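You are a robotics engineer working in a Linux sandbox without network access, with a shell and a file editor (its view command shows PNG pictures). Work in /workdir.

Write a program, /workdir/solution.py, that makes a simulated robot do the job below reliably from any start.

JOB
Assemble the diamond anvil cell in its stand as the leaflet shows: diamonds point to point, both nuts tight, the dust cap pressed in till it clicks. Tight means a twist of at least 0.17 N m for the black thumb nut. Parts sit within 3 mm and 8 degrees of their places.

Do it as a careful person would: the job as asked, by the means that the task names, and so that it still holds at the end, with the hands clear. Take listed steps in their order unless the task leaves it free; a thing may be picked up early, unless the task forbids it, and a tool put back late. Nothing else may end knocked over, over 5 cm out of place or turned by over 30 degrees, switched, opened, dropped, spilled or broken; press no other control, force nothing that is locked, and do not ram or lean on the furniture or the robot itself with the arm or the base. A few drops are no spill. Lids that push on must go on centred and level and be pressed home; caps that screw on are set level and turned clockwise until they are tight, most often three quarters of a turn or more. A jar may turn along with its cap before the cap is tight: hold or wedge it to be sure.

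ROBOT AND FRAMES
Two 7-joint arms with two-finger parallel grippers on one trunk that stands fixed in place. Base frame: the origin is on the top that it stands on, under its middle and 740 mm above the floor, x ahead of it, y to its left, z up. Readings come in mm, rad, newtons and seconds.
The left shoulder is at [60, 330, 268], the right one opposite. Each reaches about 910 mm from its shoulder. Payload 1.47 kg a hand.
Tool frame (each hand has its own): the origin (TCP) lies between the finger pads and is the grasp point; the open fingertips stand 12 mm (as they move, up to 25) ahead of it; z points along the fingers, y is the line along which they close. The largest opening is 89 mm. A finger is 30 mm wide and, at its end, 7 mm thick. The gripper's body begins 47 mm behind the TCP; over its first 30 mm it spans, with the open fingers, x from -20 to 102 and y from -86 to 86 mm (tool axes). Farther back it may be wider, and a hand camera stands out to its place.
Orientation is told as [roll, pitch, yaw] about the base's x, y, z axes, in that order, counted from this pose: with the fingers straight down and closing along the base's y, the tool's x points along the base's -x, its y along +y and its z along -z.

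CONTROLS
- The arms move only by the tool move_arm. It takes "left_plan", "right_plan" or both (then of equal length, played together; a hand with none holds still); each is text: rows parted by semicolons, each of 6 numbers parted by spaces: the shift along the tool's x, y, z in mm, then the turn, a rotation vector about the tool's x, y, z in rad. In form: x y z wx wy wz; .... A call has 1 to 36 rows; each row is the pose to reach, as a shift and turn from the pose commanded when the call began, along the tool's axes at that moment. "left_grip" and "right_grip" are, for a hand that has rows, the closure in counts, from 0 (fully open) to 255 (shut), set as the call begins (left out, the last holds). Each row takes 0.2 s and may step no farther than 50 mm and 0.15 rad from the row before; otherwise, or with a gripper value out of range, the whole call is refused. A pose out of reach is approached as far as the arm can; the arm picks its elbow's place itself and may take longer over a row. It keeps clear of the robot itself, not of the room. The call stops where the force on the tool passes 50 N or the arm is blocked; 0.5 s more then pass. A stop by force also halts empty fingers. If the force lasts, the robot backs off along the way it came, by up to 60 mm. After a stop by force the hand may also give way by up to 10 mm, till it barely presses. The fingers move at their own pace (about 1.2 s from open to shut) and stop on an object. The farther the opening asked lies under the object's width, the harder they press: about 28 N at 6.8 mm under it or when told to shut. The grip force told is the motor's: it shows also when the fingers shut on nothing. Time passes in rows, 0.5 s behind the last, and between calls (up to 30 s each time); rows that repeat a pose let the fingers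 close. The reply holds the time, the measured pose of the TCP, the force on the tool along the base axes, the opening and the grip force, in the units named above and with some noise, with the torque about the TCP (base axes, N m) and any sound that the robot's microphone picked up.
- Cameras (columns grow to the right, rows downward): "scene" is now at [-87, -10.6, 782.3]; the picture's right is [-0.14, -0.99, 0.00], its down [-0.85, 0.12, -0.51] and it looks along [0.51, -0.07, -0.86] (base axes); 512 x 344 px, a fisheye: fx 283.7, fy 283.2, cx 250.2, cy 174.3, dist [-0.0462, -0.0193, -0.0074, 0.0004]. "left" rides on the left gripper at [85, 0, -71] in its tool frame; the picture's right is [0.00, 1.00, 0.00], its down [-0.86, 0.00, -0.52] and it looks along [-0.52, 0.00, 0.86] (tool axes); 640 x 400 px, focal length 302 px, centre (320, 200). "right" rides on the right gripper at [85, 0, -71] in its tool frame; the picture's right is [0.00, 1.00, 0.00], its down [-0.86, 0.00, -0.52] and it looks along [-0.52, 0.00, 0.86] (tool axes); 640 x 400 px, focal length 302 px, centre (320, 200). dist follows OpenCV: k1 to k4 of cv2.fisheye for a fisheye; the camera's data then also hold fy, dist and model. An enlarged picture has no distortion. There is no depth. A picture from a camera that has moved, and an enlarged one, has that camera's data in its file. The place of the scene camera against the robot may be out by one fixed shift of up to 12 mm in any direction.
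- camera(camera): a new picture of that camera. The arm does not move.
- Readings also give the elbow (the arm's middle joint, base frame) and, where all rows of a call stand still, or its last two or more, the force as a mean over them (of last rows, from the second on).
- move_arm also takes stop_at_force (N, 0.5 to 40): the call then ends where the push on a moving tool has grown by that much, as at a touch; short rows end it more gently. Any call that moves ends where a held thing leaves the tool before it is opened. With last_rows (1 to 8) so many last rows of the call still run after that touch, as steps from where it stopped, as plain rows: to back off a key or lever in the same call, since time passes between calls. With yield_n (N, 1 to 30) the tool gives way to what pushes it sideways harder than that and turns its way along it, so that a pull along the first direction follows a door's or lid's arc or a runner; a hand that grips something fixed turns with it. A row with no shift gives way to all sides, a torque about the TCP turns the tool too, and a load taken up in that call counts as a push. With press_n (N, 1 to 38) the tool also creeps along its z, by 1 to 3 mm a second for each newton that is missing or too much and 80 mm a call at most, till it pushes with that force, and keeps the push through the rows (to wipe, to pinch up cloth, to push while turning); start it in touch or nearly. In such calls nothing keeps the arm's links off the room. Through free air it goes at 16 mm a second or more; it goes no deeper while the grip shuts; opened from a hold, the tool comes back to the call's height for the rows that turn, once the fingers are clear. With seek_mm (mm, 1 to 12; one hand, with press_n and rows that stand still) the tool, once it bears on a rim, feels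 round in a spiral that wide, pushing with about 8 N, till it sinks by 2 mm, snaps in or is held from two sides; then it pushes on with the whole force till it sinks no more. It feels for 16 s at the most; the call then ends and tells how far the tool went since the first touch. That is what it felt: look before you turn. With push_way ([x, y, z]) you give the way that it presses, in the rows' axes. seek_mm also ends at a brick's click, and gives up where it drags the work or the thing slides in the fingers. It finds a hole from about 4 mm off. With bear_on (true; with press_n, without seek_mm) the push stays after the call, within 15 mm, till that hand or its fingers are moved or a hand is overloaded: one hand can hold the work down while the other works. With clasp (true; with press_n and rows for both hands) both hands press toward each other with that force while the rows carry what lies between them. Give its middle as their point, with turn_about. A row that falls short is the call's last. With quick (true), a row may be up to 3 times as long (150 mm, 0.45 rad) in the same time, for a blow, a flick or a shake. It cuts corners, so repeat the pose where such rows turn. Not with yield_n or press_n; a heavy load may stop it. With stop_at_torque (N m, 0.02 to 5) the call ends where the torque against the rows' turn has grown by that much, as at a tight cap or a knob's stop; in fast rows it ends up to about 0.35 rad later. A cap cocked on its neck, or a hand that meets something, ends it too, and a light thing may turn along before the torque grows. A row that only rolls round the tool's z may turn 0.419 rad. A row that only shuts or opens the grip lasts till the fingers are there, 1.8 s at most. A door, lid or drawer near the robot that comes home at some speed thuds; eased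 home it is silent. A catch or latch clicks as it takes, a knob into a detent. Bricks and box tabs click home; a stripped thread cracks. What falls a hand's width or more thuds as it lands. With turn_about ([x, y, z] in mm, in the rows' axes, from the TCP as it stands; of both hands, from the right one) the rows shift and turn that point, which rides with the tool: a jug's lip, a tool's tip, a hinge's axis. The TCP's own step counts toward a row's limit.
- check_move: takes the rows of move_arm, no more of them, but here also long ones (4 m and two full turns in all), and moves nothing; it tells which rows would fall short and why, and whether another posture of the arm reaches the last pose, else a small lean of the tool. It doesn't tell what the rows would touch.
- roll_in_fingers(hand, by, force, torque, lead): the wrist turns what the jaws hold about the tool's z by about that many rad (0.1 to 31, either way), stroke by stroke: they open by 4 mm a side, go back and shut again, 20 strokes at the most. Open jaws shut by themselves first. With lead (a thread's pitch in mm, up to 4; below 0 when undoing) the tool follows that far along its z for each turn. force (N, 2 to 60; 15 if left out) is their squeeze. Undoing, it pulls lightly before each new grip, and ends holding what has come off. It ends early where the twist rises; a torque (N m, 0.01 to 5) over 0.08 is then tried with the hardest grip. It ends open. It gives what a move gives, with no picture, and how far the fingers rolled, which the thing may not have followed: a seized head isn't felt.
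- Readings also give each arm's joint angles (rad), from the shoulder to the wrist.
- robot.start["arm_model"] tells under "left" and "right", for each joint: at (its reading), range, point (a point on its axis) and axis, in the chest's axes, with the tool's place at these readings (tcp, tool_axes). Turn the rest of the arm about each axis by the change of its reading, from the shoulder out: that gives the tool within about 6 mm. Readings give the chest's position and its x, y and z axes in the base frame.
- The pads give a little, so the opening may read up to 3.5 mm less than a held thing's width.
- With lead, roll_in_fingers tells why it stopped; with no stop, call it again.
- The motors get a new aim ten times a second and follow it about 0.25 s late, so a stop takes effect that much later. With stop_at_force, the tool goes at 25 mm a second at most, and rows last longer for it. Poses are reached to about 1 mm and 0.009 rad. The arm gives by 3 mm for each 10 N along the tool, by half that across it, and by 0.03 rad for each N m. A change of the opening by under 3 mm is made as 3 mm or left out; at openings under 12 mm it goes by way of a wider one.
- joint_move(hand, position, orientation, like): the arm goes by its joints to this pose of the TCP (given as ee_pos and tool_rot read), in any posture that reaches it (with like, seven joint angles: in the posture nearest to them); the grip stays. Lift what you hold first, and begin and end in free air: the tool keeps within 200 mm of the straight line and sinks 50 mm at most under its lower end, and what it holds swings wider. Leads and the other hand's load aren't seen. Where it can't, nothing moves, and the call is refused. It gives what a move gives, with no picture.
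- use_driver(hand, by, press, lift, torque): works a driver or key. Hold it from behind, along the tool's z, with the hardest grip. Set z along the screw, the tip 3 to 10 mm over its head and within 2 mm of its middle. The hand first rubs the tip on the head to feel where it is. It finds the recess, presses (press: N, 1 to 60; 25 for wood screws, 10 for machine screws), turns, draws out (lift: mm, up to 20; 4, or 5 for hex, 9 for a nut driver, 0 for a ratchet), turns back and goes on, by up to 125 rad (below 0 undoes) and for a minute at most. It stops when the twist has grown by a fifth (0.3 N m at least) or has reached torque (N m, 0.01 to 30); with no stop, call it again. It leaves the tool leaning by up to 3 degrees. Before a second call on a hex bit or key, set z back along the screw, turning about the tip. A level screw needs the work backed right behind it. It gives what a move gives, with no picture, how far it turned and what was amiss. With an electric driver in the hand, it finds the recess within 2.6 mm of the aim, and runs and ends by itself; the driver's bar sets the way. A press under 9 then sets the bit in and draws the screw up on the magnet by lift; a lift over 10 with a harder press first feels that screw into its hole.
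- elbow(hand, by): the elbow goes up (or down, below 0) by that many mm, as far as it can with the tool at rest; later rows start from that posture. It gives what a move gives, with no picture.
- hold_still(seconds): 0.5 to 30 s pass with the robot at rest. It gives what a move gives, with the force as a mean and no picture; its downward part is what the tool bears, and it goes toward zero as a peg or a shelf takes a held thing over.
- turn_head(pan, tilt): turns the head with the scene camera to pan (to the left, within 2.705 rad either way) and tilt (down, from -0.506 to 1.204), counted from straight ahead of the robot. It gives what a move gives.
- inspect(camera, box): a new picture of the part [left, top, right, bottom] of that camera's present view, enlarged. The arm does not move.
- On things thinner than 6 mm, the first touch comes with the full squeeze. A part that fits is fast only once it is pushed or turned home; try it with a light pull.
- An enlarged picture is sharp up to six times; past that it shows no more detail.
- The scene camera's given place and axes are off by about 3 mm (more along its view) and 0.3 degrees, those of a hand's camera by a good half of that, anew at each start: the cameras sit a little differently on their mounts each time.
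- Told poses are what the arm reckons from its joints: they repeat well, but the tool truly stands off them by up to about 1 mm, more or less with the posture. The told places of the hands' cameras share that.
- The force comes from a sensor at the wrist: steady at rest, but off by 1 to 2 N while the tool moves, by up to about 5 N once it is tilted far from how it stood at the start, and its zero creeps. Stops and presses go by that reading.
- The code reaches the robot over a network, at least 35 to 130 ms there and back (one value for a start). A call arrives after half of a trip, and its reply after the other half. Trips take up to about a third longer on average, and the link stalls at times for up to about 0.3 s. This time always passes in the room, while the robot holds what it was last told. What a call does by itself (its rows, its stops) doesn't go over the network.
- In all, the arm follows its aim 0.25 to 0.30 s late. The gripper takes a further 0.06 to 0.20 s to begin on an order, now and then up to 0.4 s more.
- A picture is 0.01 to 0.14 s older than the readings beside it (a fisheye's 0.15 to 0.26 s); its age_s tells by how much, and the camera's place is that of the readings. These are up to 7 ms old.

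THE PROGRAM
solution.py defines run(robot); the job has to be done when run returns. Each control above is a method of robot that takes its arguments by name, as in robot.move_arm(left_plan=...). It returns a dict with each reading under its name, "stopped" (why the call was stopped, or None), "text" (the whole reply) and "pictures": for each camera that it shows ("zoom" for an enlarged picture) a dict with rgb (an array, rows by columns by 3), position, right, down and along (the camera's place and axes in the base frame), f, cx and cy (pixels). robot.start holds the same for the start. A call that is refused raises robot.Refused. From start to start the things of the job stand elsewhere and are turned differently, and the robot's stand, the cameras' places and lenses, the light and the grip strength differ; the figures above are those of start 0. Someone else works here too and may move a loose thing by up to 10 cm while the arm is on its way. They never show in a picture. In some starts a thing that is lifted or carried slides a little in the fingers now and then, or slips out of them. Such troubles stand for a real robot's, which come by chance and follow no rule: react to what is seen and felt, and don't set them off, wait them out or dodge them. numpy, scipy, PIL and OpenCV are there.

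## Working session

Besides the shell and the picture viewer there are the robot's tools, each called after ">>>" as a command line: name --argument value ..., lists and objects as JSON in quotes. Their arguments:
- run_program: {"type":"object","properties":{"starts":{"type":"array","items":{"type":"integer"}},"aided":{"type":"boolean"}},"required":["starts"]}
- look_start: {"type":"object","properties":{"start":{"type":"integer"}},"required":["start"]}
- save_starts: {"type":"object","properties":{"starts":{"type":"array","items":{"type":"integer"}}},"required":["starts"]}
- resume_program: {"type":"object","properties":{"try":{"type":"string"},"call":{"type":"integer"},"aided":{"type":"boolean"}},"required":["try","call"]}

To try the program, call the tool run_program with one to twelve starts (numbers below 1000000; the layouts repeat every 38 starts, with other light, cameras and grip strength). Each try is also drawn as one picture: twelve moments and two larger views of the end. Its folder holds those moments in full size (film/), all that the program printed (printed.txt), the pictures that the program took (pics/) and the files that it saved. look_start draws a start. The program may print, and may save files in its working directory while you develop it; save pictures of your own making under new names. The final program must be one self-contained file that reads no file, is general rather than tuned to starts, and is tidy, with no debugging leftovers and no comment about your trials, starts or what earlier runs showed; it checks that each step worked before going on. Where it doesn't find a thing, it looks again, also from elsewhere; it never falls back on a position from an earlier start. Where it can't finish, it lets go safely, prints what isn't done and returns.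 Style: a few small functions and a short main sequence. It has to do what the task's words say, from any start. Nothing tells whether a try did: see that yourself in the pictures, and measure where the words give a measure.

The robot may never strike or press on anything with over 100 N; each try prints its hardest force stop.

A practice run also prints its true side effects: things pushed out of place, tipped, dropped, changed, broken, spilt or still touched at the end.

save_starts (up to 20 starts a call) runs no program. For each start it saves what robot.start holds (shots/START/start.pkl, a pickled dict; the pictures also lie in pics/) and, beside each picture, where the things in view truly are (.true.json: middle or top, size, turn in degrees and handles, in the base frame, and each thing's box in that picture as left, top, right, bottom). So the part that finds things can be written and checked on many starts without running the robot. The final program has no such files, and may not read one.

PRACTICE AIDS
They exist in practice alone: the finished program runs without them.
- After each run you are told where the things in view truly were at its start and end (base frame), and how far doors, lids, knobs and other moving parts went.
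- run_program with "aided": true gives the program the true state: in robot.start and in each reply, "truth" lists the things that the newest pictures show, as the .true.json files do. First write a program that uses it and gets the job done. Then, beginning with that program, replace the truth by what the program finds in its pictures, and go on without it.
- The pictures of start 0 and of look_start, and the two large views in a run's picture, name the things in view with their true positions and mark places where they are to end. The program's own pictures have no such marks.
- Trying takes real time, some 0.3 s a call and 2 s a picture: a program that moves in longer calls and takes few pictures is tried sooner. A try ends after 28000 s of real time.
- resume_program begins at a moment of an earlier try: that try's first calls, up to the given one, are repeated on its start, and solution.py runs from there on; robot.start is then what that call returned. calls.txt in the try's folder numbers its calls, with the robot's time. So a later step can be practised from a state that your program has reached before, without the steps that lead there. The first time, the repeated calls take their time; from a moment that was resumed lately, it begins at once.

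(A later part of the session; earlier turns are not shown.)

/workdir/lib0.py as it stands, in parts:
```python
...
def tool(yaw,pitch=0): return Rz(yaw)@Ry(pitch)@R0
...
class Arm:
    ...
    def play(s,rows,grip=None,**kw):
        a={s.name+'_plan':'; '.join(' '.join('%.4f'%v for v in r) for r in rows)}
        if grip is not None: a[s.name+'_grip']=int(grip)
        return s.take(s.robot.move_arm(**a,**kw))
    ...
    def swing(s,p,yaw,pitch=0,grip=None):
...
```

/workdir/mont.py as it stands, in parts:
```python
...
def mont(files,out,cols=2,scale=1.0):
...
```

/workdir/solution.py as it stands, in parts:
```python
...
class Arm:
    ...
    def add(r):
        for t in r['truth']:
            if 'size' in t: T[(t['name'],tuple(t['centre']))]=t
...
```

View /workdir/v/a.png

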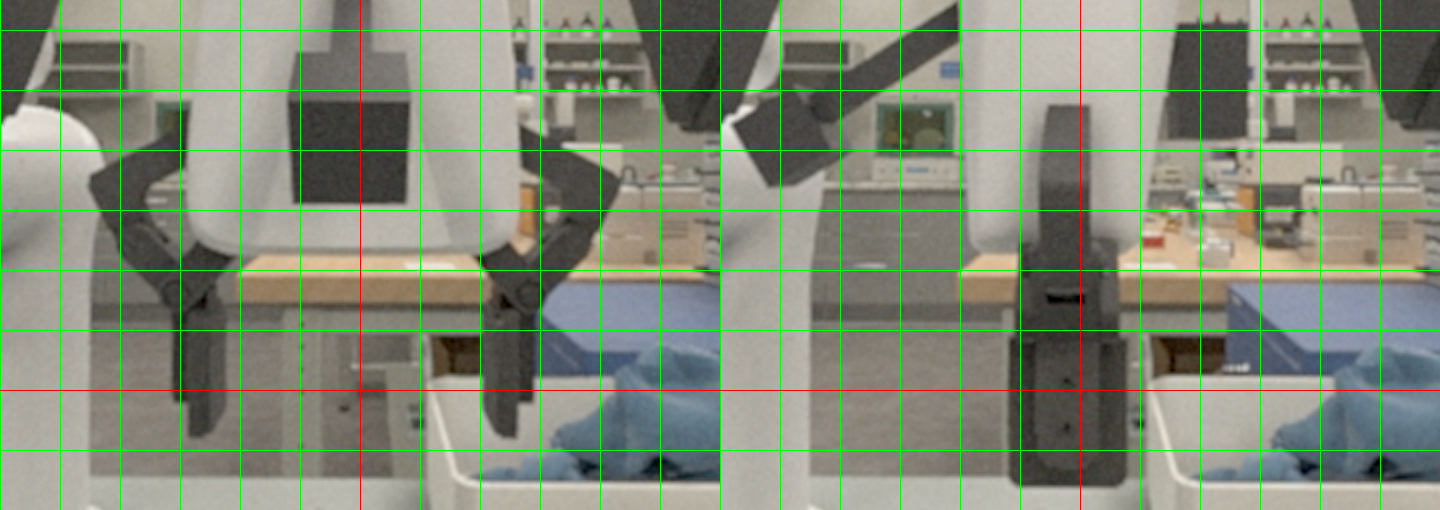

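>>> run_program --starts '[0,1,2,3,5,8,11,17]' --aided true

```text
start 0: the program ran to its end; ended at 92 s after 64 calls; force stops 0; side effects: none; picture: runs/007_start0/film.png
truly, at the start (base frame, mm): blue loading stand middle [307.0, -47.0, 13.0], turned -21.0 degrees; diamond anvil middle [283.0, -191.0, 16.0], turned 90.0 degrees; studded platen middle [245.0, 227.0, 38.0], turned 2.0 degrees; drilled platen middle [254.0, 141.0, 14.0], turned -177.0 degrees; diamond anvil middle [344.0, -237.0, 18.0], turned 89.0 degrees; copper gasket ring middle [268.0, -243.0, 15.0], turned -58.0 degrees; guide pin middle [401.0, -189.0, 38.0], turned 89.0 degrees; blue spring stack middle [450.0, -151.0, 5.0], turned -3.0 degrees; guide pin middle [400.0, -237.0, 38.0], turned 89.0 degrees; blue spring stack middle [358.0, -296.0, 13.0], turned 104.0 degrees; black thumb nut middle [444.0, -359.0, 9.0], turned -132.0 degrees; black thumb nut middle [444.0, -313.0, 9.0], turned 9.0 degrees; sponge middle [552.0, -588.0, 126.0]; lint-free cloth middle [358.0, -584.0, 111.0], its own corners [[453.0, -649.0, 111.0], [424.0, -495.0, 112.0], [269.0, -521.0, 113.0], [298.0, -675.0, 111.0]], 100% lying open; sponge middle [662.0, -589.0, 126.0]; anvil cell leaflet middle [599.0, -12.0, 133.0], turned -90.0 degrees
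truly, at the end (base frame, mm): blue loading stand middle [307.0, -47.0, 13.0], turned -21.0 degrees; brass rocker middle [250.0, -181.0, 14.0], turned 168.0 degrees; diamond anvil middle [283.0, -191.0, 16.0], turned 90.0 degrees; studded platen middle [245.0, 227.0, 38.0], turned 2.0 degrees; drilled platen middle [254.0, 141.0, 14.0], turned -177.0 degrees; diamond anvil middle [344.0, -237.0, 18.0], turned 89.0 degrees; copper gasket ring middle [268.0, -243.0, 15.0], turned -58.0 degrees; guide pin middle [401.0, -189.0, 38.0], turned 89.0 degrees; guide pin middle [400.0, -237.0, 38.0], turned 89.0 degrees; blue spring stack middle [358.0, -296.0, 13.0], turned 104.0 degrees; black thumb nut middle [444.0, -359.0, 9.0], turned -132.0 degrees; black thumb nut middle [444.0, -313.0, 9.0], turned 9.0 degrees; red dust cap middle [185.0, -344.0, 9.0], turned 28.0 degrees; platen board middle [355.0, 136.0, 4.0], turned -87.0 degrees; anvil board middle [336.0, -261.0, 11.0], turned -91.0 degrees; laundry basket middle [508.0, 342.0, 45.0], turned 179.0 degrees

start 1: the program ran to its end; ended at 92 s after 64 calls; force stops 0; side effects: none; picture: runs/007_start1/film.png
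truly, at the start (base frame, mm): blue loading stand middle [344.0, 4.0, 13.0], turned -6.0 degrees; diamond anvil middle [326.0, -166.0, 16.0], turned 90.0 degrees; studded platen middle [377.0, 152.0, 46.0], turned 90.0 degrees; drilled platen middle [208.0, 127.0, 12.0], turned -99.0 degrees; diamond anvil middle [326.0, -214.0, 18.0], turned 90.0 degrees; copper gasket ring middle [207.0, -127.0, 7.0], turned 134.0 degrees; guide pin middle [382.0, -166.0, 38.0], turned 90.0 degrees; blue spring stack middle [321.0, -350.0, 5.0], turned 51.0 degrees; guide pin middle [382.0, -214.0, 38.0], turned 90.0 degrees; blue spring stack middle [428.0, -231.0, 7.0], turned -94.0 degrees; black thumb nut middle [382.0, -262.0, 16.0], turned 90.0 degrees; black thumb nut middle [406.0, -107.0, 8.0], turned -166.0 degrees; anvil board middle [318.0, -238.0, 11.0], turned -90.0 degrees; anvil cell leaflet middle [568.0, -3.0, 133.0], turned -92.0 degrees; lint-free cloth middle [344.0, -561.0, 111.0], its own corners [[439.0, -625.0, 111.0], [409.0, -471.0, 112.0], [254.0, -499.0, 113.0], [284.0, -653.0, 111.0]], 100% lying open; platen board middle [319.0, 152.0, 4.0], turned -90.0 degrees
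truly, at the end (base frame, mm): blue loading stand middle [344.0, 4.0, 13.0], turned -6.0 degrees; brass rocker middle [244.0, -205.0, 14.0], turned 43.0 degrees; diamond anvil middle [326.0, -166.0, 16.0], turned 90.0 degrees; studded platen middle [377.0, 152.0, 46.0], turned 90.0 degrees; drilled platen middle [208.0, 127.0, 12.0], turned -99.0 degrees; diamond anvil middle [326.0, -214.0, 18.0], turned 90.0 degrees; copper gasket ring middle [207.0, -127.0, 7.0], turned 134.0 degrees; guide pin middle [382.0, -166.0, 38.0], turned 90.0 degrees; blue spring stack middle [321.0, -350.0, 5.0], turned 51.0 degrees; guide pin middle [382.0, -214.0, 38.0], turned 90.0 degrees; blue spring stack middle [428.0, -231.0, 7.0], turned -94.0 degrees; black thumb nut middle [382.0, -262.0, 16.0], turned 90.0 degrees; black thumb nut middle [406.0, -107.0, 8.0], turned -166.0 degrees; red dust cap middle [222.0, -334.0, 17.0], turned 175.0 degrees; platen board middle [319.0, 152.0, 4.0], turned -90.0 degrees; anvil cell leaflet middle [568.0, -3.0, 133.0], turned -92.0 degrees

start 2: the program ran to its end; ended at 92 s after 64 calls; force stops 0; side effects: none; picture: runs/007_start2/film.png
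truly, at the start (base frame, mm): blue loading stand middle [203.0, -51.0, 13.0], turned 19.0 degrees; brass rocker middle [150.0, -150.0, 11.0], turned 9.0 degrees; studded platen middle [275.0, 156.0, 46.0], turned -88.0 degrees; drilled platen middle [177.0, 176.0, 12.0], turned 41.0 degrees; copper gasket ring middle [156.0, -210.0, 15.0], turned 3.0 degrees; guide pin middle [317.0, -193.0, 38.0], turned 84.0 degrees; blue spring stack middle [363.0, -294.0, 5.0], turned 154.0 degrees; guide pin middle [312.0, -241.0, 38.0], turned 84.0 degrees; black thumb nut middle [349.0, -369.0, 8.0], turned -84.0 degrees; black thumb nut middle [281.0, -338.0, 16.0], turned 98.0 degrees; sponge middle [433.0, -604.0, 126.0]; anvil cell leaflet middle [520.0, -81.0, 133.0], turned -89.0 degrees; lint-free cloth middle [241.0, -583.0, 111.0], its own corners [[329.0, -656.0, 111.0], [314.0, -499.0, 112.0], [157.0, -512.0, 113.0], [172.0, -668.0, 111.0]], 100% lying open; sponge middle [543.0, -614.0, 126.0]; platen board middle [293.0, 118.0, 4.0], turned -94.0 degrees; anvil board middle [246.0, -259.0, 11.0], turned -96.0 degrees
truly, at the end (base frame, mm): blue loading stand middle [203.0, -51.0, 13.0], turned 19.0 degrees; brass rocker middle [150.0, -150.0, 11.0], turned 9.0 degrees; diamond anvil middle [240.0, -171.0, 16.0], turned 84.0 degrees; studded platen middle [275.0, 156.0, 46.0], turned -88.0 degrees; drilled platen middle [177.0, 176.0, 12.0], turned 41.0 degrees; diamond anvil middle [257.0, -235.0, 18.0], turned 84.0 degrees; copper gasket ring middle [156.0, -210.0, 15.0], turned 3.0 degrees; guide pin middle [317.0, -193.0, 38.0], turned 84.0 degrees; blue spring stack middle [363.0, -294.0, 5.0], turned 154.0 degrees; guide pin middle [312.0, -241.0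, 38.0], turned 84.0 degrees; blue spring stack middle [236.0, -356.0, 13.0], turned 62.0 degrees; black thumb nut middle [349.0, -369.0, 8.0], turned -84.0 degrees; black thumb nut middle [281.0, -338.0, 16.0], turned 98.0 degrees; red dust cap middle [76.0, -255.0, 9.0], turned -105.0 degrees; platen board middle [293.0, 118.0, 4.0], turned -94.0 degrees; anvil board middle [246.0, -259.0, 11.0], turned -96.0 degrees
SHORT right [ 104.18836082 -228.17538335  143.536     ] [ 151.3 -234.7  141.7] None  as far as the arm can: row 7 (row 7: the arm would meet the robot's body; short by 11.0 mm and 0.0 rad)
right joints allow a turn about the tool's z of: [0.175, -1.047]
chest position: [-0.1, -0.1, 268.1]
chest axes: [[1.0, 0.0, 0.0], [0.0, 1.0, 0.0], [0.0, 0.0, 1.0]]
head pan, tilt: [0.405, 1.201]
SHORT right [  61.21267994 -219.0072381   143.536     ] [ 140.9 -233.2  142.8] None d as far as the arm can: row 2 (row 2: the arm would meet the robot's body; short by 8.0 mm and 0.105 rad)
right joints allow a turn about the tool's z of: [0.0, -0.873]
chest position: [-0.1, -0.1, 268.1]
chest axes: [[1.0, 0.0, 0.0], [0.0, 1.0, 0.0], [0.0, 0.0, 1.0]]
head pan, tilt: [0.405, 1.201]

start 3: the program ran to its end; ended at 89 s after 64 calls; force stops 0; side effects: none; picture: runs/007_start3/film.png
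truly, at the start (base frame, mm): blue loading stand middle [352.0, -5.0, 13.0], turned -103.0 degrees; diamond anvil middle [324.0, -119.0, 8.0], turned 49.0 degrees; studded platen middle [301.0, 171.0, 46.0], turned 70.0 degrees; drilled platen middle [188.0, 115.0, 14.0], turned 151.0 degrees; diamond anvil middle [312.0, -207.0, 18.0], turned 91.0 degrees; copper gasket ring middle [279.0, -231.0, 15.0], turned 87.0 degrees; guide pin middle [367.0, -158.0, 38.0], turned 91.0 degrees; blue spring stack middle [412.0, -288.0, 9.0], turned -82.0 degrees; guide pin middle [368.0, -206.0, 38.0], turned 91.0 degrees; blue spring stack middle [416.0, -324.0, 5.0], turned 1.0 degrees; black thumb nut middle [321.0, -316.0, 16.0], turned 110.0 degrees; black thumb nut middle [371.0, -121.0, 10.0], turned 2.0 degrees; anvil board middle [305.0, -231.0, 11.0], turned -89.0 degrees; anvil cell leaflet middle [587.0, 17.0, 133.0], turned -89.0 degrees; platen board middle [285.0, 165.0, 4.0], turned -83.0 degrees; lint-free cloth middle [337.0, -554.0, 111.0], its own corners [[433.0, -616.0, 111.0], [399.0, -462.0, 112.0], [245.0, -493.0, 113.0], [279.0, -646.0, 111.0]], 100% lying open
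truly, at the end (base frame, mm): blue loading stand middle [352.0, -5.0, 13.0], turned -103.0 degrees; brass rocker middle [236.0, -149.0, 14.0], turned -132.0 degrees; diamond anvil middle [324.0, -119.0, 8.0], turned 49.0 degrees; studded platen middle [301.0, 171.0, 46.0], turned 70.0 degrees; drilled platen middle [188.0, 115.0, 14.0], turned 151.0 degrees; diamond anvil middle [312.0, -207.0, 18.0], turned 91.0 degrees; copper gasket ring middle [279.0, -231.0, 15.0], turned 87.0 degrees; guide pin middle [367.0, -158.0, 38.0], turned 91.0 degrees; blue spring stack middle [412.0, -288.0, 9.0], turned -82.0 degrees; guide pin middle [368.0, -206.0, 38.0], turned 91.0 degrees; blue spring stack middle [416.0, -324.0, 5.0], turned 1.0 degrees; black thumb nut middle [321.0, -316.0, 16.0], turned 110.0 degrees; black thumb nut middle [371.0, -121.0, 10.0], turned 2.0 degrees; red dust cap middle [256.0, -369.0, 9.0], turned 66.0 degrees; platen board middle [285.0, 165.0, 4.0], turned -83.0 degrees; lint-free cloth middle [337.0, -554.0, 111.0], its own corners [[433.0, -616.0, 111.0], [399.0, -462.0, 112.0], [245.0, -493.0, 113.0], [279.0, -646.0, 111.0]], 100% lying open

start 5: the program ran to its end; ended at 89 s after 64 calls; force stops 0; side effects: none; picture: runs/007_start5/film.png
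truly, at the start (base frame, mm): blue loading stand middle [326.0, -126.0, 13.0], turned -130.0 degrees; brass rocker middle [256.0, -280.0, 14.0], turned -95.0 degrees; diamond anvil middle [294.0, -257.0, 16.0], turned 87.0 degrees; studded platen middle [366.0, 75.0, 46.0], turned -166.0 degrees; drilled platen middle [220.0, 55.0, 14.0], turned 27.0 degrees; copper gasket ring middle [300.0, -343.0, 15.0], turned -32.0 degrees; guide pin middle [350.0, -260.0, 38.0], turned 87.0 degrees; blue spring stack middle [389.0, -316.0, 9.0], turned 92.0 degrees; guide pin middle [347.0, -308.0, 38.0], turned 87.0 degrees; blue spring stack middle [294.0, -410.0, 13.0], turned -106.0 degrees; black thumb nut middle [386.0, -409.0, 9.0], turned 130.0 degrees; black thumb nut middle [400.0, -360.0, 12.0], turned 90.0 degrees; anvil cell leaflet middle [541.0, -136.0, 133.0], turned -92.0 degrees; platen board middle [301.0, 60.0, 4.0], turned -94.0 degrees; sponge middle [483.0, -665.0, 126.0]; lint-free cloth middle [290.0, -652.0, 111.0], its own corners [[381.0, -722.0, 111.0], [359.0, -566.0, 112.0], [203.0, -585.0, 113.0], [225.0, -741.0, 111.0]], 100% lying open
truly, at the end (base frame, mm): blue loading stand middle [326.0, -126.0, 13.0], turned -130.0 degrees; brass rocker middle [256.0, -280.0, 14.0], turned -95.0 degrees; diamond anvil middle [294.0, -257.0, 16.0], turned 87.0 degrees; studded platen middle [366.0, 75.0, 46.0], turned -166.0 degrees; drilled platen middle [220.0, 55.0, 14.0], turned 27.0 degrees; diamond anvil middle [291.0, -305.0, 18.0], turned 87.0 degrees; copper gasket ring middle [300.0, -343.0, 15.0], turned -32.0 degrees; guide pin middle [350.0, -260.0, 38.0], turned 87.0 degrees; blue spring stack middle [389.0, -316.0, 9.0], turned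 92.0 degrees; guide pin middle [347.0, -308.0, 38.0], turned 87.0 degrees; blue spring stack middle [294.0, -410.0, 13.0], turned -106.0 degrees; black thumb nut middle [386.0, -409.0, 9.0], turned 130.0 degrees; black thumb nut middle [400.0, -360.0, 12.0], turned 90.0 degrees; red dust cap middle [134.0, -384.0, 9.0], turned 34.0 degrees; platen board middle [301.0, 60.0, 4.0], turned -94.0 degrees; anvil board middle [282.0, -328.0, 11.0], turned -93.0 degrees

start 8: the program ran to its end; ended at 90 s after 64 calls; force stops 0; side effects: none; picture: runs/007_start8/film.png
truly, at the start (base frame, mm): blue loading stand middle [307.0, -45.0, 13.0], turned -176.0 degrees; diamond anvil middle [287.0, -167.0, 8.0], turned 173.0 degrees; studded platen middle [366.0, 147.0, 46.0], turned 147.0 degrees; drilled platen middle [212.0, 129.0, 14.0], turned -150.0 degrees; copper gasket ring middle [188.0, -213.0, 15.0], turned 64.0 degrees; guide pin middle [339.0, -212.0, 38.0], turned 84.0 degrees; blue spring stack middle [366.0, -388.0, 7.0], turned -115.0 degrees; guide pin middle [335.0, -260.0, 38.0], turned 84.0 degrees; blue spring stack middle [319.0, -171.0, 5.0], turned -161.0 degrees; black thumb nut middle [351.0, -296.0, 16.0], turned 82.0 degrees; black thumb nut middle [325.0, -355.0, 16.0], turned 84.0 degrees; sponge middle [455.0, -622.0, 126.0]; sponge middle [565.0, -633.0, 126.0]; lint-free cloth middle [263.0, -601.0, 111.0], its own corners [[351.0, -674.0, 111.0], [336.0, -518.0, 112.0], [179.0, -530.0, 113.0], [194.0, -687.0, 111.0]], 100% lying open; anvil cell leaflet middle [537.0, -116.0, 133.0], turned -88.0 degrees; platen board middle [307.0, 111.0, 4.0], turned -96.0 degrees
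truly, at the end (base frame, mm): blue loading stand middle [307.0, -45.0, 13.0], turned -176.0 degrees; brass rocker middle [159.0, -283.0, 10.0], turned -15.0 degrees; diamond anvil middle [287.0, -167.0, 8.0], turned 173.0 degrees; studded platen middle [366.0, 147.0, 46.0], turned 147.0 degrees; drilled platen middle [212.0, 129.0, 14.0], turned -150.0 degrees; diamond anvil middle [279.0, -254.0, 18.0], turned 84.0 degrees; copper gasket ring middle [188.0, -213.0, 15.0], turned 64.0 degrees; guide pin middle [339.0, -212.0, 38.0], turned 84.0 degrees; blue spring stack middle [366.0, -388.0, 7.0], turned -115.0 degrees; guide pin middle [335.0, -260.0, 38.0], turned 84.0 degrees; blue spring stack middle [319.0, -171.0, 5.0], turned -161.0 degrees; black thumb nut middle [351.0, -296.0, 16.0], turned 82.0 degrees; black thumb nut middle [325.0, -355.0, 16.0], turned 84.0 degrees; red dust cap middle [189.0, -390.0, 9.0], turned 174.0 degrees; platen board middle [307.0, 111.0, 4.0], turned -96.0 degrees; blue lab t-shirt middle [516.0, 314.0, 48.0], its own corners (two of the hem, then the upper outer ends) [[517.0, 409.0, 8.0], [534.0, 302.0, 6.0], [395.0, 407.0, 16.0], [583.0, 377.0, 5.0]], the middle of its top edge [473.0, 207.0, 8.0], 12% lying open
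SHORT right [ 208.85376363 -423.46597994  143.536     ] [ 211.1 -421.1  146.7] None t angles: [-0.696, -1.171, 0.176, 3.063, 0.162, 1.251, 0.37]
right_elbow: [-125.9, -163.1, 430.1]
right joints allow a turn about the tool's z of: [2.443, -4.538]
chest position: [0.0, -0.0, 268.1]
chest axes: [[1.0, 0.0, 0.0], [0.0, 1.0, -0.0001], [0.0, 0.0001, 1.0]]
head pan, tilt: [-0.387, 1.201]
SHORT right [ 227.38576657 -383.62217364  143.536     ] [ 224.6 -385.6  140.4] None oint angles: [-0.302, -1.178, -0.033, 3.089, -0.028, 1.232, -0.485]
right_elbow: [-179.9, -257.0, 429.1]
right joints allow a turn about the tool's z of: [2.618, -3.665]
chest position: [0.0, -0.0, 268.1]
chest axes: [[1.0, 0.0, 0.0], [0.0, 1.0, 0.0], [0.0, 0.0, 1.0]]
head pan, tilt: [-0.387, 1.201]

start 11: the program ran to its end; ended at 96 s after 64 calls; force stops 0; side effects: none; picture: runs/007_start11/film.png
truly, at the start (base frame, mm): blue loading stand middle [303.0, -53.0, 13.0], turned 83.0 degrees; brass rocker middle [143.0, -156.0, 6.0], turned -127.0 degrees; studded platen middle [313.0, 135.0, 46.0], turned 109.0 degrees; drilled platen middle [166.0, 151.0, 14.0], turned 147.0 degrees; copper gasket ring middle [236.0, -279.0, 15.0], turned 36.0 degrees; guide pin middle [318.0, -187.0, 38.0], turned 92.0 degrees; blue spring stack middle [371.0, -371.0, 5.0], turned 177.0 degrees; guide pin middle [319.0, -235.0, 38.0], turned 92.0 degrees; black thumb nut middle [365.0, -323.0, 12.0], turned 83.0 degrees; black thumb nut middle [364.0, -273.0, 11.0], turned -160.0 degrees; sponge middle [486.0, -579.0, 126.0]; anvil cell leaflet middle [508.0, -22.0, 133.0], turned -96.0 degrees; sponge middle [596.0, -576.0, 126.0]; lint-free cloth middle [293.0, -584.0, 111.0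], its own corners [[390.0, -644.0, 111.0], [354.0, -491.0, 112.0], [201.0, -524.0, 113.0], [236.0, -677.0, 111.0]], 100% lying open; platen board middle [241.0, 136.0, 4.0], turned -93.0 degrees; anvil board middle [256.0, -261.0, 11.0], turned -88.0 degrees
truly, at the end (base frame, mm): blue loading stand middle [303.0, -53.0, 13.0], turned 83.0 degrees; brass rocker middle [143.0, -156.0, 6.0], turned -127.0 degrees; diamond anvil middle [212.0, -155.0, 8.0], turned -81.0 degrees; studded platen middle [313.0, 135.0, 46.0], turned 109.0 degrees; drilled platen middle [166.0, 151.0, 14.0], turned 147.0 degrees; diamond anvil middle [263.0, -237.0, 18.0], turned 92.0 degrees; copper gasket ring middle [236.0, -279.0, 15.0], turned 36.0 degrees; guide pin middle [318.0, -187.0, 38.0], turned 92.0 degrees; blue spring stack middle [371.0, -371.0, 5.0], turned 177.0 degrees; guide pin middle [319.0, -235.0, 38.0], turned 92.0 degrees; blue spring stack middle [313.0, -326.0, 13.0], turned 148.0 degrees; black thumb nut middle [365.0, -323.0, 12.0], turned 83.0 degrees; black thumb nut middle [364.0, -273.0, 11.0], turned -160.0 degrees; red dust cap middle [200.0, -401.0, 9.0], turned 72.0 degrees; platen board middle [241.0, 136.0, 4.0], turned -93.0 degrees; anvil board middle [256.0, -261.0, 11.0], turned -88.0 degrees
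SHORT right [ 218.70492865 -435.12139195  143.536     ] [ 222.9 -433.7  148.5] None  angles: [-0.682, -1.047, 0.129, 3.021, 0.119, 1.171, 0.417]
right_elbow: [-111.8, -181.0, 460.0]
right joints allow a turn about the tool's z of: [2.793, -4.538]
chest position: [0.0, -0.1, 268.0]
chest axes: [[1.0, 0.0, 0.0], [0.0, 1.0, -0.0002], [0.0, 0.0002, 1.0]]
head pan, tilt: [-0.501, 1.201]
SHORT right [ 238.5803469  -395.93042637  143.536     ] [ 235.1 -396.4  138.5] None t_joint angles: [-0.3, -1.082, -0.073, 3.065, -0.07, 1.157, -0.456]
right_elbow: [-165.0, -264.0, 452.1]
right joints allow a turn about the tool's z of: [2.967, -3.665]
chest position: [0.0, -0.1, 268.0]
chest axes: [[1.0, 0.0, 0.0], [0.0, 1.0, 0.0], [0.0, 0.0, 1.0]]
head pan, tilt: [-0.501, 1.201]

start 17: the program ran to its end; ended at 94 s after 64 calls; force stops 0; side effects: none; picture: runs/007_start17/film.png
truly, at the start (base frame, mm): blue loading stand middle [374.0, -76.0, 13.0], turned -75.0 degrees; diamond anvil middle [337.0, -160.0, 8.0], turned 175.0 degrees; studded platen middle [386.0, 89.0, 46.0], turned 140.0 degrees; drilled platen middle [226.0, 173.0, 11.0], turned -76.0 degrees; copper gasket ring middle [263.0, -249.0, 15.0], turned 40.0 degrees; guide pin middle [382.0, -213.0, 38.0], turned 86.0 degrees; blue spring stack middle [421.0, -319.0, 7.0], turned -95.0 degrees; guide pin middle [379.0, -261.0, 38.0], turned 86.0 degrees; blue spring stack middle [428.0, -228.0, 5.0], turned 122.0 degrees; black thumb nut middle [376.0, -309.0, 16.0], turned 86.0 degrees; black thumb nut middle [389.0, -393.0, 11.0], turned -156.0 degrees; anvil cell leaflet middle [575.0, -45.0, 133.0], turned -92.0 degrees; sponge middle [511.0, -620.0, 126.0]; platen board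 middle [340.0, 109.0, 4.0], turned -94.0 degrees; lint-free cloth middle [318.0, -605.0, 111.0], its own corners [[408.0, -675.0, 111.0], [388.0, -519.0, 112.0], [232.0, -536.0, 113.0], [252.0, -692.0, 111.0]], 100% lying open; anvil board middle [313.0, -280.0, 11.0], turned -94.0 degrees
truly, at the end (base frame, mm): blue loading stand middle [374.0, -76.0, 13.0], turned -75.0 degrees; brass rocker middle [211.0, -196.0, 10.0], turned 158.0 degrees; diamond anvil middle [337.0, -160.0, 8.0], turned 175.0 degrees; studded platen middle [386.0, 89.0, 46.0], turned 140.0 degrees; drilled platen middle [226.0, 173.0, 11.0], turned -76.0 degrees; diamond anvil middle [323.0, -257.0, 18.0], turned 86.0 degrees; copper gasket ring middle [263.0, -249.0, 15.0], turned 40.0 degrees; guide pin middle [382.0, -213.0, 38.0], turned 86.0 degrees; blue spring stack middle [421.0, -319.0, 7.0], turned -95.0 degrees; guide pin middle [379.0, -261.0, 38.0], turned 86.0 degrees; blue spring stack middle [428.0, -228.0, 5.0], turned 122.0 degrees; black thumb nut middle [376.0, -309.0, 16.0], turned 86.0 degrees; black thumb nut middle [389.0, -393.0, 11.0], turned -156.0 degrees; red dust cap middle [240.0, -399.0, 9.0], turned 172.0 degrees; platen board middle [340.0, 109.0, 4.0], turned -94.0 degrees; anvil board middle [313.0, -280.0, 11.0], turned -94.0 degrees
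SHORT right [ 262.12334176 -431.01095896  143.536     ] [ 264.2 -429.2  146.9] None oint angles: [-0.588, -0.85, 0.155, 2.95, 0.124, 1.037, 0.435]
right_elbow: [-90.0, -220.1, 500.2]
right joints allow a turn about the tool's z of: [3.665, -4.712]
chest position: [0.0, 0.2, 268.1]
chest axes: [[1.0, 0.0, 0.0], [0.0, 1.0, -0.0001], [0.0, 0.0001, 1.0]]
head pan, tilt: [-0.414, 1.201]
SHORT right [ 277.85202937 -389.97959997  143.536     ] [ 275.1 -391.4  141.2] None _joint angles: [-0.244, -0.845, -0.044, 2.969, -0.03, 1.019, -0.511]
right_elbow: [-119.8, -288.0, 502.0]
right joints allow a turn about the tool's z of: [4.712, -3.665]
chest position: [0.0, 0.2, 268.1]
chest axes: [[1.0, 0.0, 0.0], [0.0, 1.0, 0.0], [0.0, 0.0, 1.0]]
head pan, tilt: [-0.414, 1.201]
```

```bash
cd /workdir; cat > data.py <<'EOF'
import pickle,glob,cv2,numpy as np,json
def load(run):
    L=pickle.load(open(run+'/log.pkl','rb'))
    fs=[f for f in sorted(glob.glob(run+'/pics/*.png')) if '/000_' not in f]
    assert len(fs)==len(L),(run,len(fs),len(L))
    for l,f in zip(L,fs):
        l['file']=f; l['cam']['rgb']=cv2.imread(f)[:,:,::-1].copy(); l['run']=run
    return L
EOF
python3 - <<'EOF'
from data import *; from mont import mont
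ims=[]
for run in sorted(glob.glob('runs/007*')):
    L=load(run); seen=set()
    for l in L:
        t=l.get('thing')
        if not t: continue
        if 'cap' in t['name']: print(run,t['centre'],t['tilt'],t['yaw'],t['foot_top_z'])
        if ('cap' in t['name'] or (t['tilt']>20 and not('anvil' in t['name'] and t['tilt']==180))) and tuple(t['centre']) not in seen and t['centre'][0]>100:
            seen.add(tuple(t['centre']))
            im=l['cam']['rgb'][40:360,160:480,::-1].copy()
            cv2.putText(im,f"{run[14:]} {t['name'].split()[-1]} t{t['tilt']} z{t['centre'][2]}",(3,20),0,.7,(0,255,0),2); ims.append(im)
mont(ims,'v/a.png',7,.7)
EOF
```

```text
runs/007_start0 [185.0, -344.0, 9.0] 0 28.0 [0.0, 19.0]
runs/007_start0 [185.0, -344.0, 9.0] 0 28.0 [0.0, 19.0]
runs/007_start1 [222.0, -334.0, 17.0] 0 175.0 [8.0, 27.0]
runs/007_start1 [222.0, -334.0, 17.0] 0 175.0 [8.0, 27.0]
runs/007_start11 [200.0, -401.0, 9.0] 0 72.0 [0.0, 19.0]
runs/007_start11 [200.0, -401.0, 9.0] 0 72.0 [0.0, 19.0]
runs/007_start17 [240.0, -399.0, 9.0] 90 172.0 [-4.0, 21.0]
runs/007_start17 [240.0, -399.0, 9.0] 90 172.0 [-4.0, 21.0]
runs/007_start2 [76.0, -255.0, 9.0] 0 -105.0 [0.0, 19.0]
runs/007_start2 [76.0, -255.0, 9.0] 0 -105.0 [0.0, 19.0]
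runs/007_start3 [256.0, -369.0, 9.0] 0 66.0 [0.0, 19.0]
runs/007_start3 [256.0, -369.0, 9.0] 0 66.0 [0.0, 19.0]
runs/007_start5 [134.0, -384.0, 9.0] 0 34.0 [0.0, 19.0]
runs/007_start5 [134.0, -384.0, 9.0] 0 34.0 [0.0, 19.0]
runs/007_start8 [189.0, -390.0, 9.0] 90 174.0 [-4.0, 21.0]
runs/007_start8 [189.0, -390.0, 9.0] 90 174.0 [-4.0, 21.0]
```

View /workdir/v/a.png

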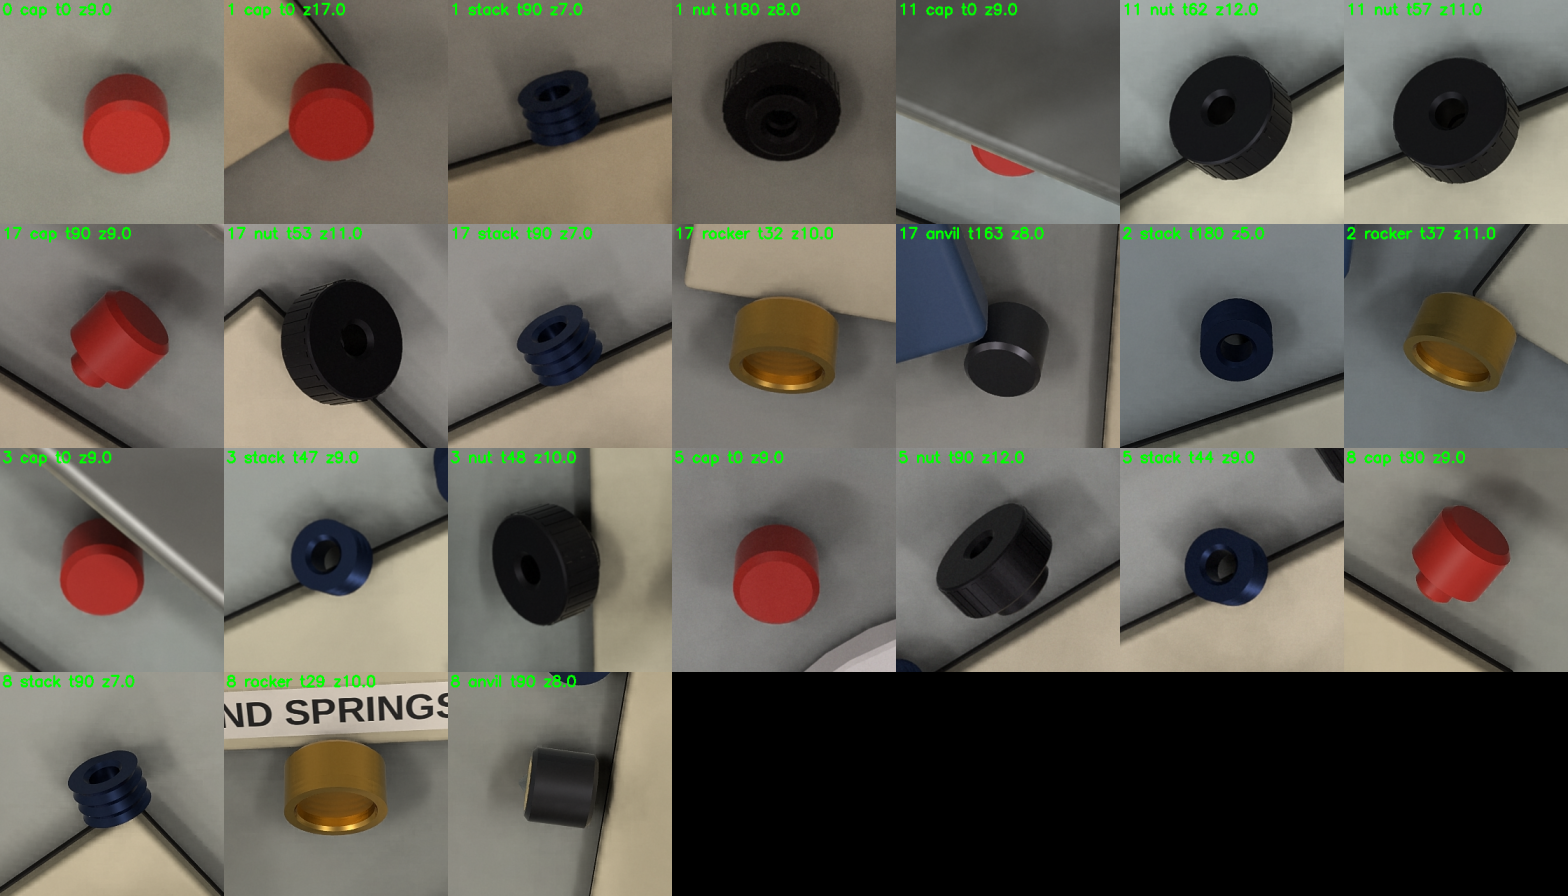

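```bash
cd /workdir
cat lib0.py > solution.py; cat >> solution.py <<'EOF'
np.set_printoptions(precision=2,suppress=True,linewidth=150)
def run(robot):
    L=Arm(robot,'left'); R=Arm(robot,'right')
    L.swing([330,250,260],np.pi)
    Z=np.zeros(6)
    def err(A,p,M): return np.r_[A.p-p,1000*Rot.from_matrix(A.R@M.T).as_rotvec()]
    def corr(A,p,M,n=1,**kw):
        row=np.r_[A.R.T@(p-A.p),Rot.from_matrix(A.R.T@M).as_rotvec()]
        return A.play([row*(k+1)/n for k in range(n)],**kw)
    for p,yaw in (([307,-47,150],3.0),([230,-120,130],4.6)):
        p=np.array(p,float); M=tool(yaw)
        R.swing(p,yaw); print('arrive',err(R,p,M))
        for i in range(2): R.play([Z]); print('hold',err(R,p,M))
        for i in range(5): corr(R,p,M); print('corr',err(R,p,M))
        for d in (2,2,2,5,5,10):
            p=p-[0,0,d]; corr(R,p,M,n=2); print('down',d,err(R,p,M))
        for i in range(2): corr(R,p,M); print('corr',err(R,p,M))
        for d in (2,2,5,10):
            p=p-[0,0,d]; corr(R,p,M,n=d,stop_at_force=5); print('downF',d,err(R,p,M))
        for d in (.3,.3,.3,-.3,-.3,-.3):
            q=R.p.copy(); R.play([np.array([d,0,0,0,0,0])]); print('x',d,R.R.T@(R.p-q))
EOF
```

```text
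(no output)
```

>>> run_program --starts '[0]' --aided true

```text
start 0: the program ran to its end; ended at 67 s after 55 calls; force stops 0; side effects: none; picture: runs/008_start0/film.png
truly, at the start (base frame, mm): blue loading stand middle [307.0, -47.0, 13.0], turned -21.0 degrees; diamond anvil middle [283.0, -191.0, 16.0], turned 90.0 degrees; studded platen middle [245.0, 227.0, 38.0], turned 2.0 degrees; drilled platen middle [254.0, 141.0, 14.0], turned -177.0 degrees; diamond anvil middle [344.0, -237.0, 18.0], turned 89.0 degrees; copper gasket ring middle [268.0, -243.0, 15.0], turned -58.0 degrees; guide pin middle [401.0, -189.0, 38.0], turned 89.0 degrees; blue spring stack middle [450.0, -151.0, 5.0], turned -3.0 degrees; guide pin middle [400.0, -237.0, 38.0], turned 89.0 degrees; blue spring stack middle [358.0, -296.0, 13.0], turned 104.0 degrees; black thumb nut middle [444.0, -359.0, 9.0], turned -132.0 degrees; black thumb nut middle [444.0, -313.0, 9.0], turned 9.0 degrees; sponge middle [552.0, -588.0, 126.0]; lint-free cloth middle [358.0, -584.0, 111.0], its own corners [[453.0, -649.0, 111.0], [424.0, -495.0, 112.0], [269.0, -521.0, 113.0], [298.0, -675.0, 111.0]], 100% lying open; sponge middle [662.0, -589.0, 126.0]; anvil cell leaflet middle [599.0, -12.0, 133.0], turned -90.0 degrees
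truly, at the end (base frame, mm): blue loading stand middle [307.0, -47.0, 13.0], turned -21.0 degrees; brass rocker middle [250.0, -181.0, 14.0], turned 168.0 degrees; diamond anvil middle [283.0, -191.0, 16.0], turned 90.0 degrees; studded platen middle [245.0, 227.0, 38.0], turned 2.0 degrees; drilled platen middle [254.0, 141.0, 14.0], turned -177.0 degrees; diamond anvil middle [344.0, -237.0, 18.0], turned 89.0 degrees; copper gasket ring middle [268.0, -243.0, 15.0], turned -58.0 degrees; guide pin middle [401.0, -189.0, 38.0], turned 89.0 degrees; blue spring stack middle [450.0, -151.0, 5.0], turned -3.0 degrees; guide pin middle [400.0, -237.0, 38.0], turned 89.0 degrees; blue spring stack middle [358.0, -296.0, 13.0], turned 104.0 degrees; black thumb nut middle [444.0, -359.0, 9.0], turned -132.0 degrees; black thumb nut middle [444.0, -313.0, 9.0], turned 9.0 degrees; red dust cap middle [185.0, -344.0, 9.0], turned 28.0 degrees; anvil board middle [336.0, -261.0, 11.0], turned -91.0 degrees; platen board middle [355.0, 136.0, 4.0], turned -87.0 degrees
arrive [ 0.    0.5   0.1   4.95 -0.72 -5.  ]
hold [ 0.1   0.1   0.    6.93 -1.01 -7.  ]
hold [ 0.1   0.1   0.    6.93 -1.01 -7.  ]
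corr [ 0.2   0.3   0.   -1.98  0.28  2.  ]
corr [ 0.1   0.2   0.   -1.98  0.28  2.  ]
corr [ 0.1   0.2   0.   -1.98  0.28  2.  ]
corr [-0.1  -1.1  -0.3   7.22  0.97 -7.01]
corr [ 0.    0.    0.9  -1.98  0.28  2.  ]
down 2 [-0.5   1.3  -0.4  -1.7   2.26  2.  ]
down 2 [ 0.6  -1.1   0.3  -1.98  0.28  0.  ]
down 2 [-0.3   0.   -0.2  -2.69  2.4   2.  ]
down 5 [-0.1   0.2  -0.1   3.97 -7.63  2.02]
down 5 [-0.4   0.2   0.1  -1.98  0.29 -9.  ]
down 10 [-0.2   0.6  -0.4  -2.69  2.4   2.  ]
corr [ 1.2  -0.5   0.9   6.93 -0.98  2.  ]
corr [-0.8  -0.1  -0.5  -0.99  0.14  2.  ]
downF 2 [ 0.4  -0.1   0.   -0.99  0.14  2.  ]
downF 2 [-0.6   0.    0.1  -0.99  0.14  2.  ]
downF 5 [ 0.7  -0.1  -0.4  -3.96  0.58 -7.  ]
downF 10 [-0.3   0.2  -0.1   5.23  1.28  1.99]
x 0.3 [ 0.1  -0.01 -0.2 ]
x 0.3 [0. 0. 0.]
x 0.3 [1.12 0.05 0.2 ]
x -0.3 [-0.1   0.01  0.1 ]
x -0.3 [-1.05 -0.26 -0.2 ]
x -0.3 [ 0.01  0.1  -0.  ]
arrive [-0.1  -0.2   0.3   3.64 -3.43  2.18]
hold [ 0.2   0.    0.3   2.98 -0.34 -0.81]
hold [ 0.1   0.    0.3   2.76 -2.32 -0.82]
corr [ 0.1   0.    0.2  -4.97  0.56 -0.81]
corr [ 0.2   0.    0.3   2.76 -2.32 -0.82]
corr [-1.2   0.2  -1.    2.76 -2.32 -0.82]
corr [ 1.3  -0.7   0.1  -3.96  9.51 -0.84]
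corr [-0.9  -0.1   0.2   2.77 -2.31  7.18]
down 2 [ 0.1  -0.1  -0.1   1.99 -0.23 -1.81]
down 2 [ 0.3   0.9  -0.2  -6.96  0.79 -0.81]
down 2 [ 0.2   0.    0.9   2.98 -0.34 -0.81]
down 5 [-0.8   0.1  -0.3   1.99 -0.23 -0.81]
down 5 [ 0.3  -1.   -0.1   1.99 -0.23 -0.81]
down 10 [-0.4   0.7   0.   -6.96  0.79 -0.81]
corr [ 0.7   0.3   0.    3.97 -0.45 -0.81]
corr [-0.5  -0.9  -0.1   1.99 -0.23 -0.81]
downF 2 [ 0.7   0.1  -0.3  -6.96  0.76  7.19]
downF 2 [-0.5   0.3   0.5   1.99 -0.23 -0.81]
downF 5 [-0.3   0.2  -0.1   1.99 -0.23 -0.81]
downF 10 [ 0.1   0.   -0.4   1.99 -0.23 -0.81]
x 0.3 [ 0.11  0.09 -0.2 ]
x 0.3 [-0.1   0.01  0.1 ]
x 0.3 [ 0.84  0.31 -0.2 ]
x -0.3 [-0.11 -0.09 -0.  ]
x -0.3 [-0.92 -0.1   0.1 ]
x -0.3 [0.11 0.09 0.  ]
```

```bash
cd /workdir; cat $(ls -d runs/* | tail -1)/printed.txt | head -28
```

```text
arrive [ 0.    0.5   0.1   4.95 -0.72 -5.  ]
hold [ 0.1   0.1   0.    6.93 -1.01 -7.  ]
hold [ 0.1   0.1   0.    6.93 -1.01 -7.  ]
corr [ 0.2   0.3   0.   -1.98  0.28  2.  ]
corr [ 0.1   0.2   0.   -1.98  0.28  2.  ]
corr [ 0.1   0.2   0.   -1.98  0.28  2.  ]
corr [-0.1  -1.1  -0.3   7.22  0.97 -7.01]
corr [ 0.    0.    0.9  -1.98  0.28  2.  ]
down 2 [-0.5   1.3  -0.4  -1.7   2.26  2.  ]
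down 2 [ 0.6  -1.1   0.3  -1.98  0.28  0.  ]
down 2 [-0.3   0.   -0.2  -2.69  2.4   2.  ]
down 5 [-0.1   0.2  -0.1   3.97 -7.63  2.02]
down 5 [-0.4   0.2   0.1  -1.98  0.29 -9.  ]
down 10 [-0.2   0.6  -0.4  -2.69  2.4   2.  ]
corr [ 1.2  -0.5   0.9   6.93 -0.98  2.  ]
corr [-0.8  -0.1  -0.5  -0.99  0.14  2.  ]
downF 2 [ 0.4  -0.1   0.   -0.99  0.14  2.  ]
downF 2 [-0.6   0.    0.1  -0.99  0.14  2.  ]
downF 5 [ 0.7  -0.1  -0.4  -3.96  0.58 -7.  ]
downF 10 [-0.3   0.2  -0.1   5.23  1.28  1.99]
x 0.3 [ 0.1  -0.01 -0.2 ]
x 0.3 [0. 0. 0.]
x 0.3 [1.12 0.05 0.2 ]
x -0.3 [-0.1   0.01  0.1 ]
x -0.3 [-1.05 -0.26 -0.2 ]
x -0.3 [ 0.01  0.1  -0.  ]
arrive [-0.1  -0.2   0.3   3.64 -3.43  2.18]
hold [ 0.2   0.    0.3   2.98 -0.34 -0.81]
```

```bash
cd /workdir; cat lib0.py > solution.py; cat >> solution.py <<'EOF'
def run(robot):
    L=Arm(robot,'left'); R=Arm(robot,'right')
    L.swing([330,250,260],np.pi)
    D=[]
    for p,yaw in (([307,-47,150],3.8),([230,-120,130],np.pi)):
        R.swing(p,yaw); R.play([np.zeros(6)]*3)
        for ax,st,n in ((0,.25,20),(1,.25,20),(2,.25,14),(3,.002,12),(4,.002,12),(5,.002,12)):
            for k in range(n):
                row=np.zeros(6); row[ax]=st
                R.play([row]*2); D.append((yaw,ax,R.p,R.r['right_tool_rot'],R.q))
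    pickle.dump(D,open('d.pkl','wb'))
EOF
```

```text
(no output)
```

>>> run_program --starts '[0]' --aided true

```text
start 0: the program ran to its end; ended at 207 s after 187 calls; force stops 0; side effects: none; picture: runs/009_start0/film.png
truly, at the start (base frame, mm): blue loading stand middle [307.0, -47.0, 13.0], turned -21.0 degrees; diamond anvil middle [283.0, -191.0, 16.0], turned 90.0 degrees; studded platen middle [245.0, 227.0, 38.0], turned 2.0 degrees; drilled platen middle [254.0, 141.0, 14.0], turned -177.0 degrees; diamond anvil middle [344.0, -237.0, 18.0], turned 89.0 degrees; copper gasket ring middle [268.0, -243.0, 15.0], turned -58.0 degrees; guide pin middle [401.0, -189.0, 38.0], turned 89.0 degrees; blue spring stack middle [450.0, -151.0, 5.0], turned -3.0 degrees; guide pin middle [400.0, -237.0, 38.0], turned 89.0 degrees; blue spring stack middle [358.0, -296.0, 13.0], turned 104.0 degrees; black thumb nut middle [444.0, -359.0, 9.0], turned -132.0 degrees; black thumb nut middle [444.0, -313.0, 9.0], turned 9.0 degrees; sponge middle [552.0, -588.0, 126.0]; lint-free cloth middle [358.0, -584.0, 111.0], its own corners [[453.0, -649.0, 111.0], [424.0, -495.0, 112.0], [269.0, -521.0, 113.0], [298.0, -675.0, 111.0]], 100% lying open; sponge middle [662.0, -589.0, 126.0]; anvil cell leaflet middle [599.0, -12.0, 133.0], turned -90.0 degrees
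truly, at the end (base frame, mm): blue loading stand middle [307.0, -47.0, 13.0], turned -21.0 degrees; brass rocker middle [250.0, -181.0, 14.0], turned 168.0 degrees; diamond anvil middle [283.0, -191.0, 16.0], turned 90.0 degrees; studded platen middle [245.0, 227.0, 38.0], turned 2.0 degrees; drilled platen middle [254.0, 141.0, 14.0], turned -177.0 degrees; diamond anvil middle [344.0, -237.0, 18.0], turned 89.0 degrees; copper gasket ring middle [268.0, -243.0, 15.0], turned -58.0 degrees; guide pin middle [401.0, -189.0, 38.0], turned 89.0 degrees; blue spring stack middle [450.0, -151.0, 5.0], turned -3.0 degrees; guide pin middle [400.0, -237.0, 38.0], turned 89.0 degrees; blue spring stack middle [358.0, -296.0, 13.0], turned 104.0 degrees; black thumb nut middle [444.0, -359.0, 9.0], turned -132.0 degrees; black thumb nut middle [444.0, -313.0, 9.0], turned 9.0 degrees; red dust cap middle [185.0, -344.0, 9.0], turned 28.0 degrees; anvil board middle [336.0, -261.0, 11.0], turned -91.0 degrees; platen board middle [355.0, 136.0, 4.0], turned -87.0 degrees
```

```bash
cd /workdir; python3 - <<'EOF'
import pickle,glob,numpy as np
D=pickle.load(open(sorted(glob.glob('runs/*'))[-1]+'/d.pkl','rb'))
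last=None; n=0
for yaw,ax,p,r,q in D:
    v=np.r_[p,r]; n+=1
    if last is None or np.abs(v-last)[:3].max()>.35 or np.abs(v-last)[3:].max()>.003:
        print(ax,n,*['%.1f'%x for x in p],*['%.3f'%x for x in r]); n=0
    last=v
EOF
```

```text
0 1 306.6 -47.1 150.3 -0.009 0.004 -2.482
0 2 307.8 -46.3 150.2 -0.009 0.004 -2.480
0 7 308.7 -45.2 150.3 -0.009 0.004 -2.480
0 7 309.9 -44.8 150.0 -0.009 0.004 -2.480
1 8 311.0 -45.7 150.1 -0.009 0.004 -2.482
1 7 311.6 -46.6 150.1 -0.009 0.004 -2.482
1 5 312.4 -47.7 150.3 -0.009 0.004 -2.482
2 8 312.1 -47.6 148.9 -0.009 0.004 -2.480
2 5 312.4 -47.5 147.8 -0.009 0.004 -2.480
3 11 312.5 -47.6 147.8 -0.021 0.003 -2.482
4 7 312.6 -47.8 147.8 -0.028 0.011 -2.482
4 6 312.4 -47.9 147.8 -0.026 0.023 -2.482
5 7 312.5 -47.9 147.8 -0.026 0.023 -2.491
5 4 312.4 -47.9 147.8 -0.026 0.022 -2.499
5 5 312.5 -47.9 147.7 -0.026 0.023 -2.508
0 1 230.2 -119.6 130.3 -0.004 -0.002 -3.137
0 3 231.0 -120.0 129.9 -0.004 -0.002 -3.137
0 4 232.2 -119.9 129.8 -0.004 -0.002 -3.137
0 5 233.4 -120.0 129.9 -0.004 -0.002 -3.137
0 6 234.1 -120.3 129.8 -0.004 -0.002 -3.137
1 7 233.9 -121.4 129.6 -0.004 -0.002 -3.137
1 5 233.9 -122.5 129.7 -0.004 -0.002 -3.137
1 5 233.8 -123.5 129.7 -0.004 -0.002 -3.137
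2 8 234.4 -124.6 128.6 -0.004 -0.002 -3.137
2 6 234.5 -124.6 127.6 -0.004 -0.002 -3.137
3 8 234.4 -123.8 126.5 -0.012 -0.002 -3.136
3 5 234.5 -123.9 126.6 -0.021 0.002 -3.137
4 7 234.6 -123.9 127.5 -0.028 0.010 -3.137
4 5 234.4 -123.9 127.4 -0.028 0.019 -3.136
5 5 234.5 -123.9 127.4 -0.028 0.019 3.138
5 4 234.5 -123.9 127.3 -0.028 0.019 3.129
5 5 234.5 -123.9 127.3 -0.028 0.019 3.121
```

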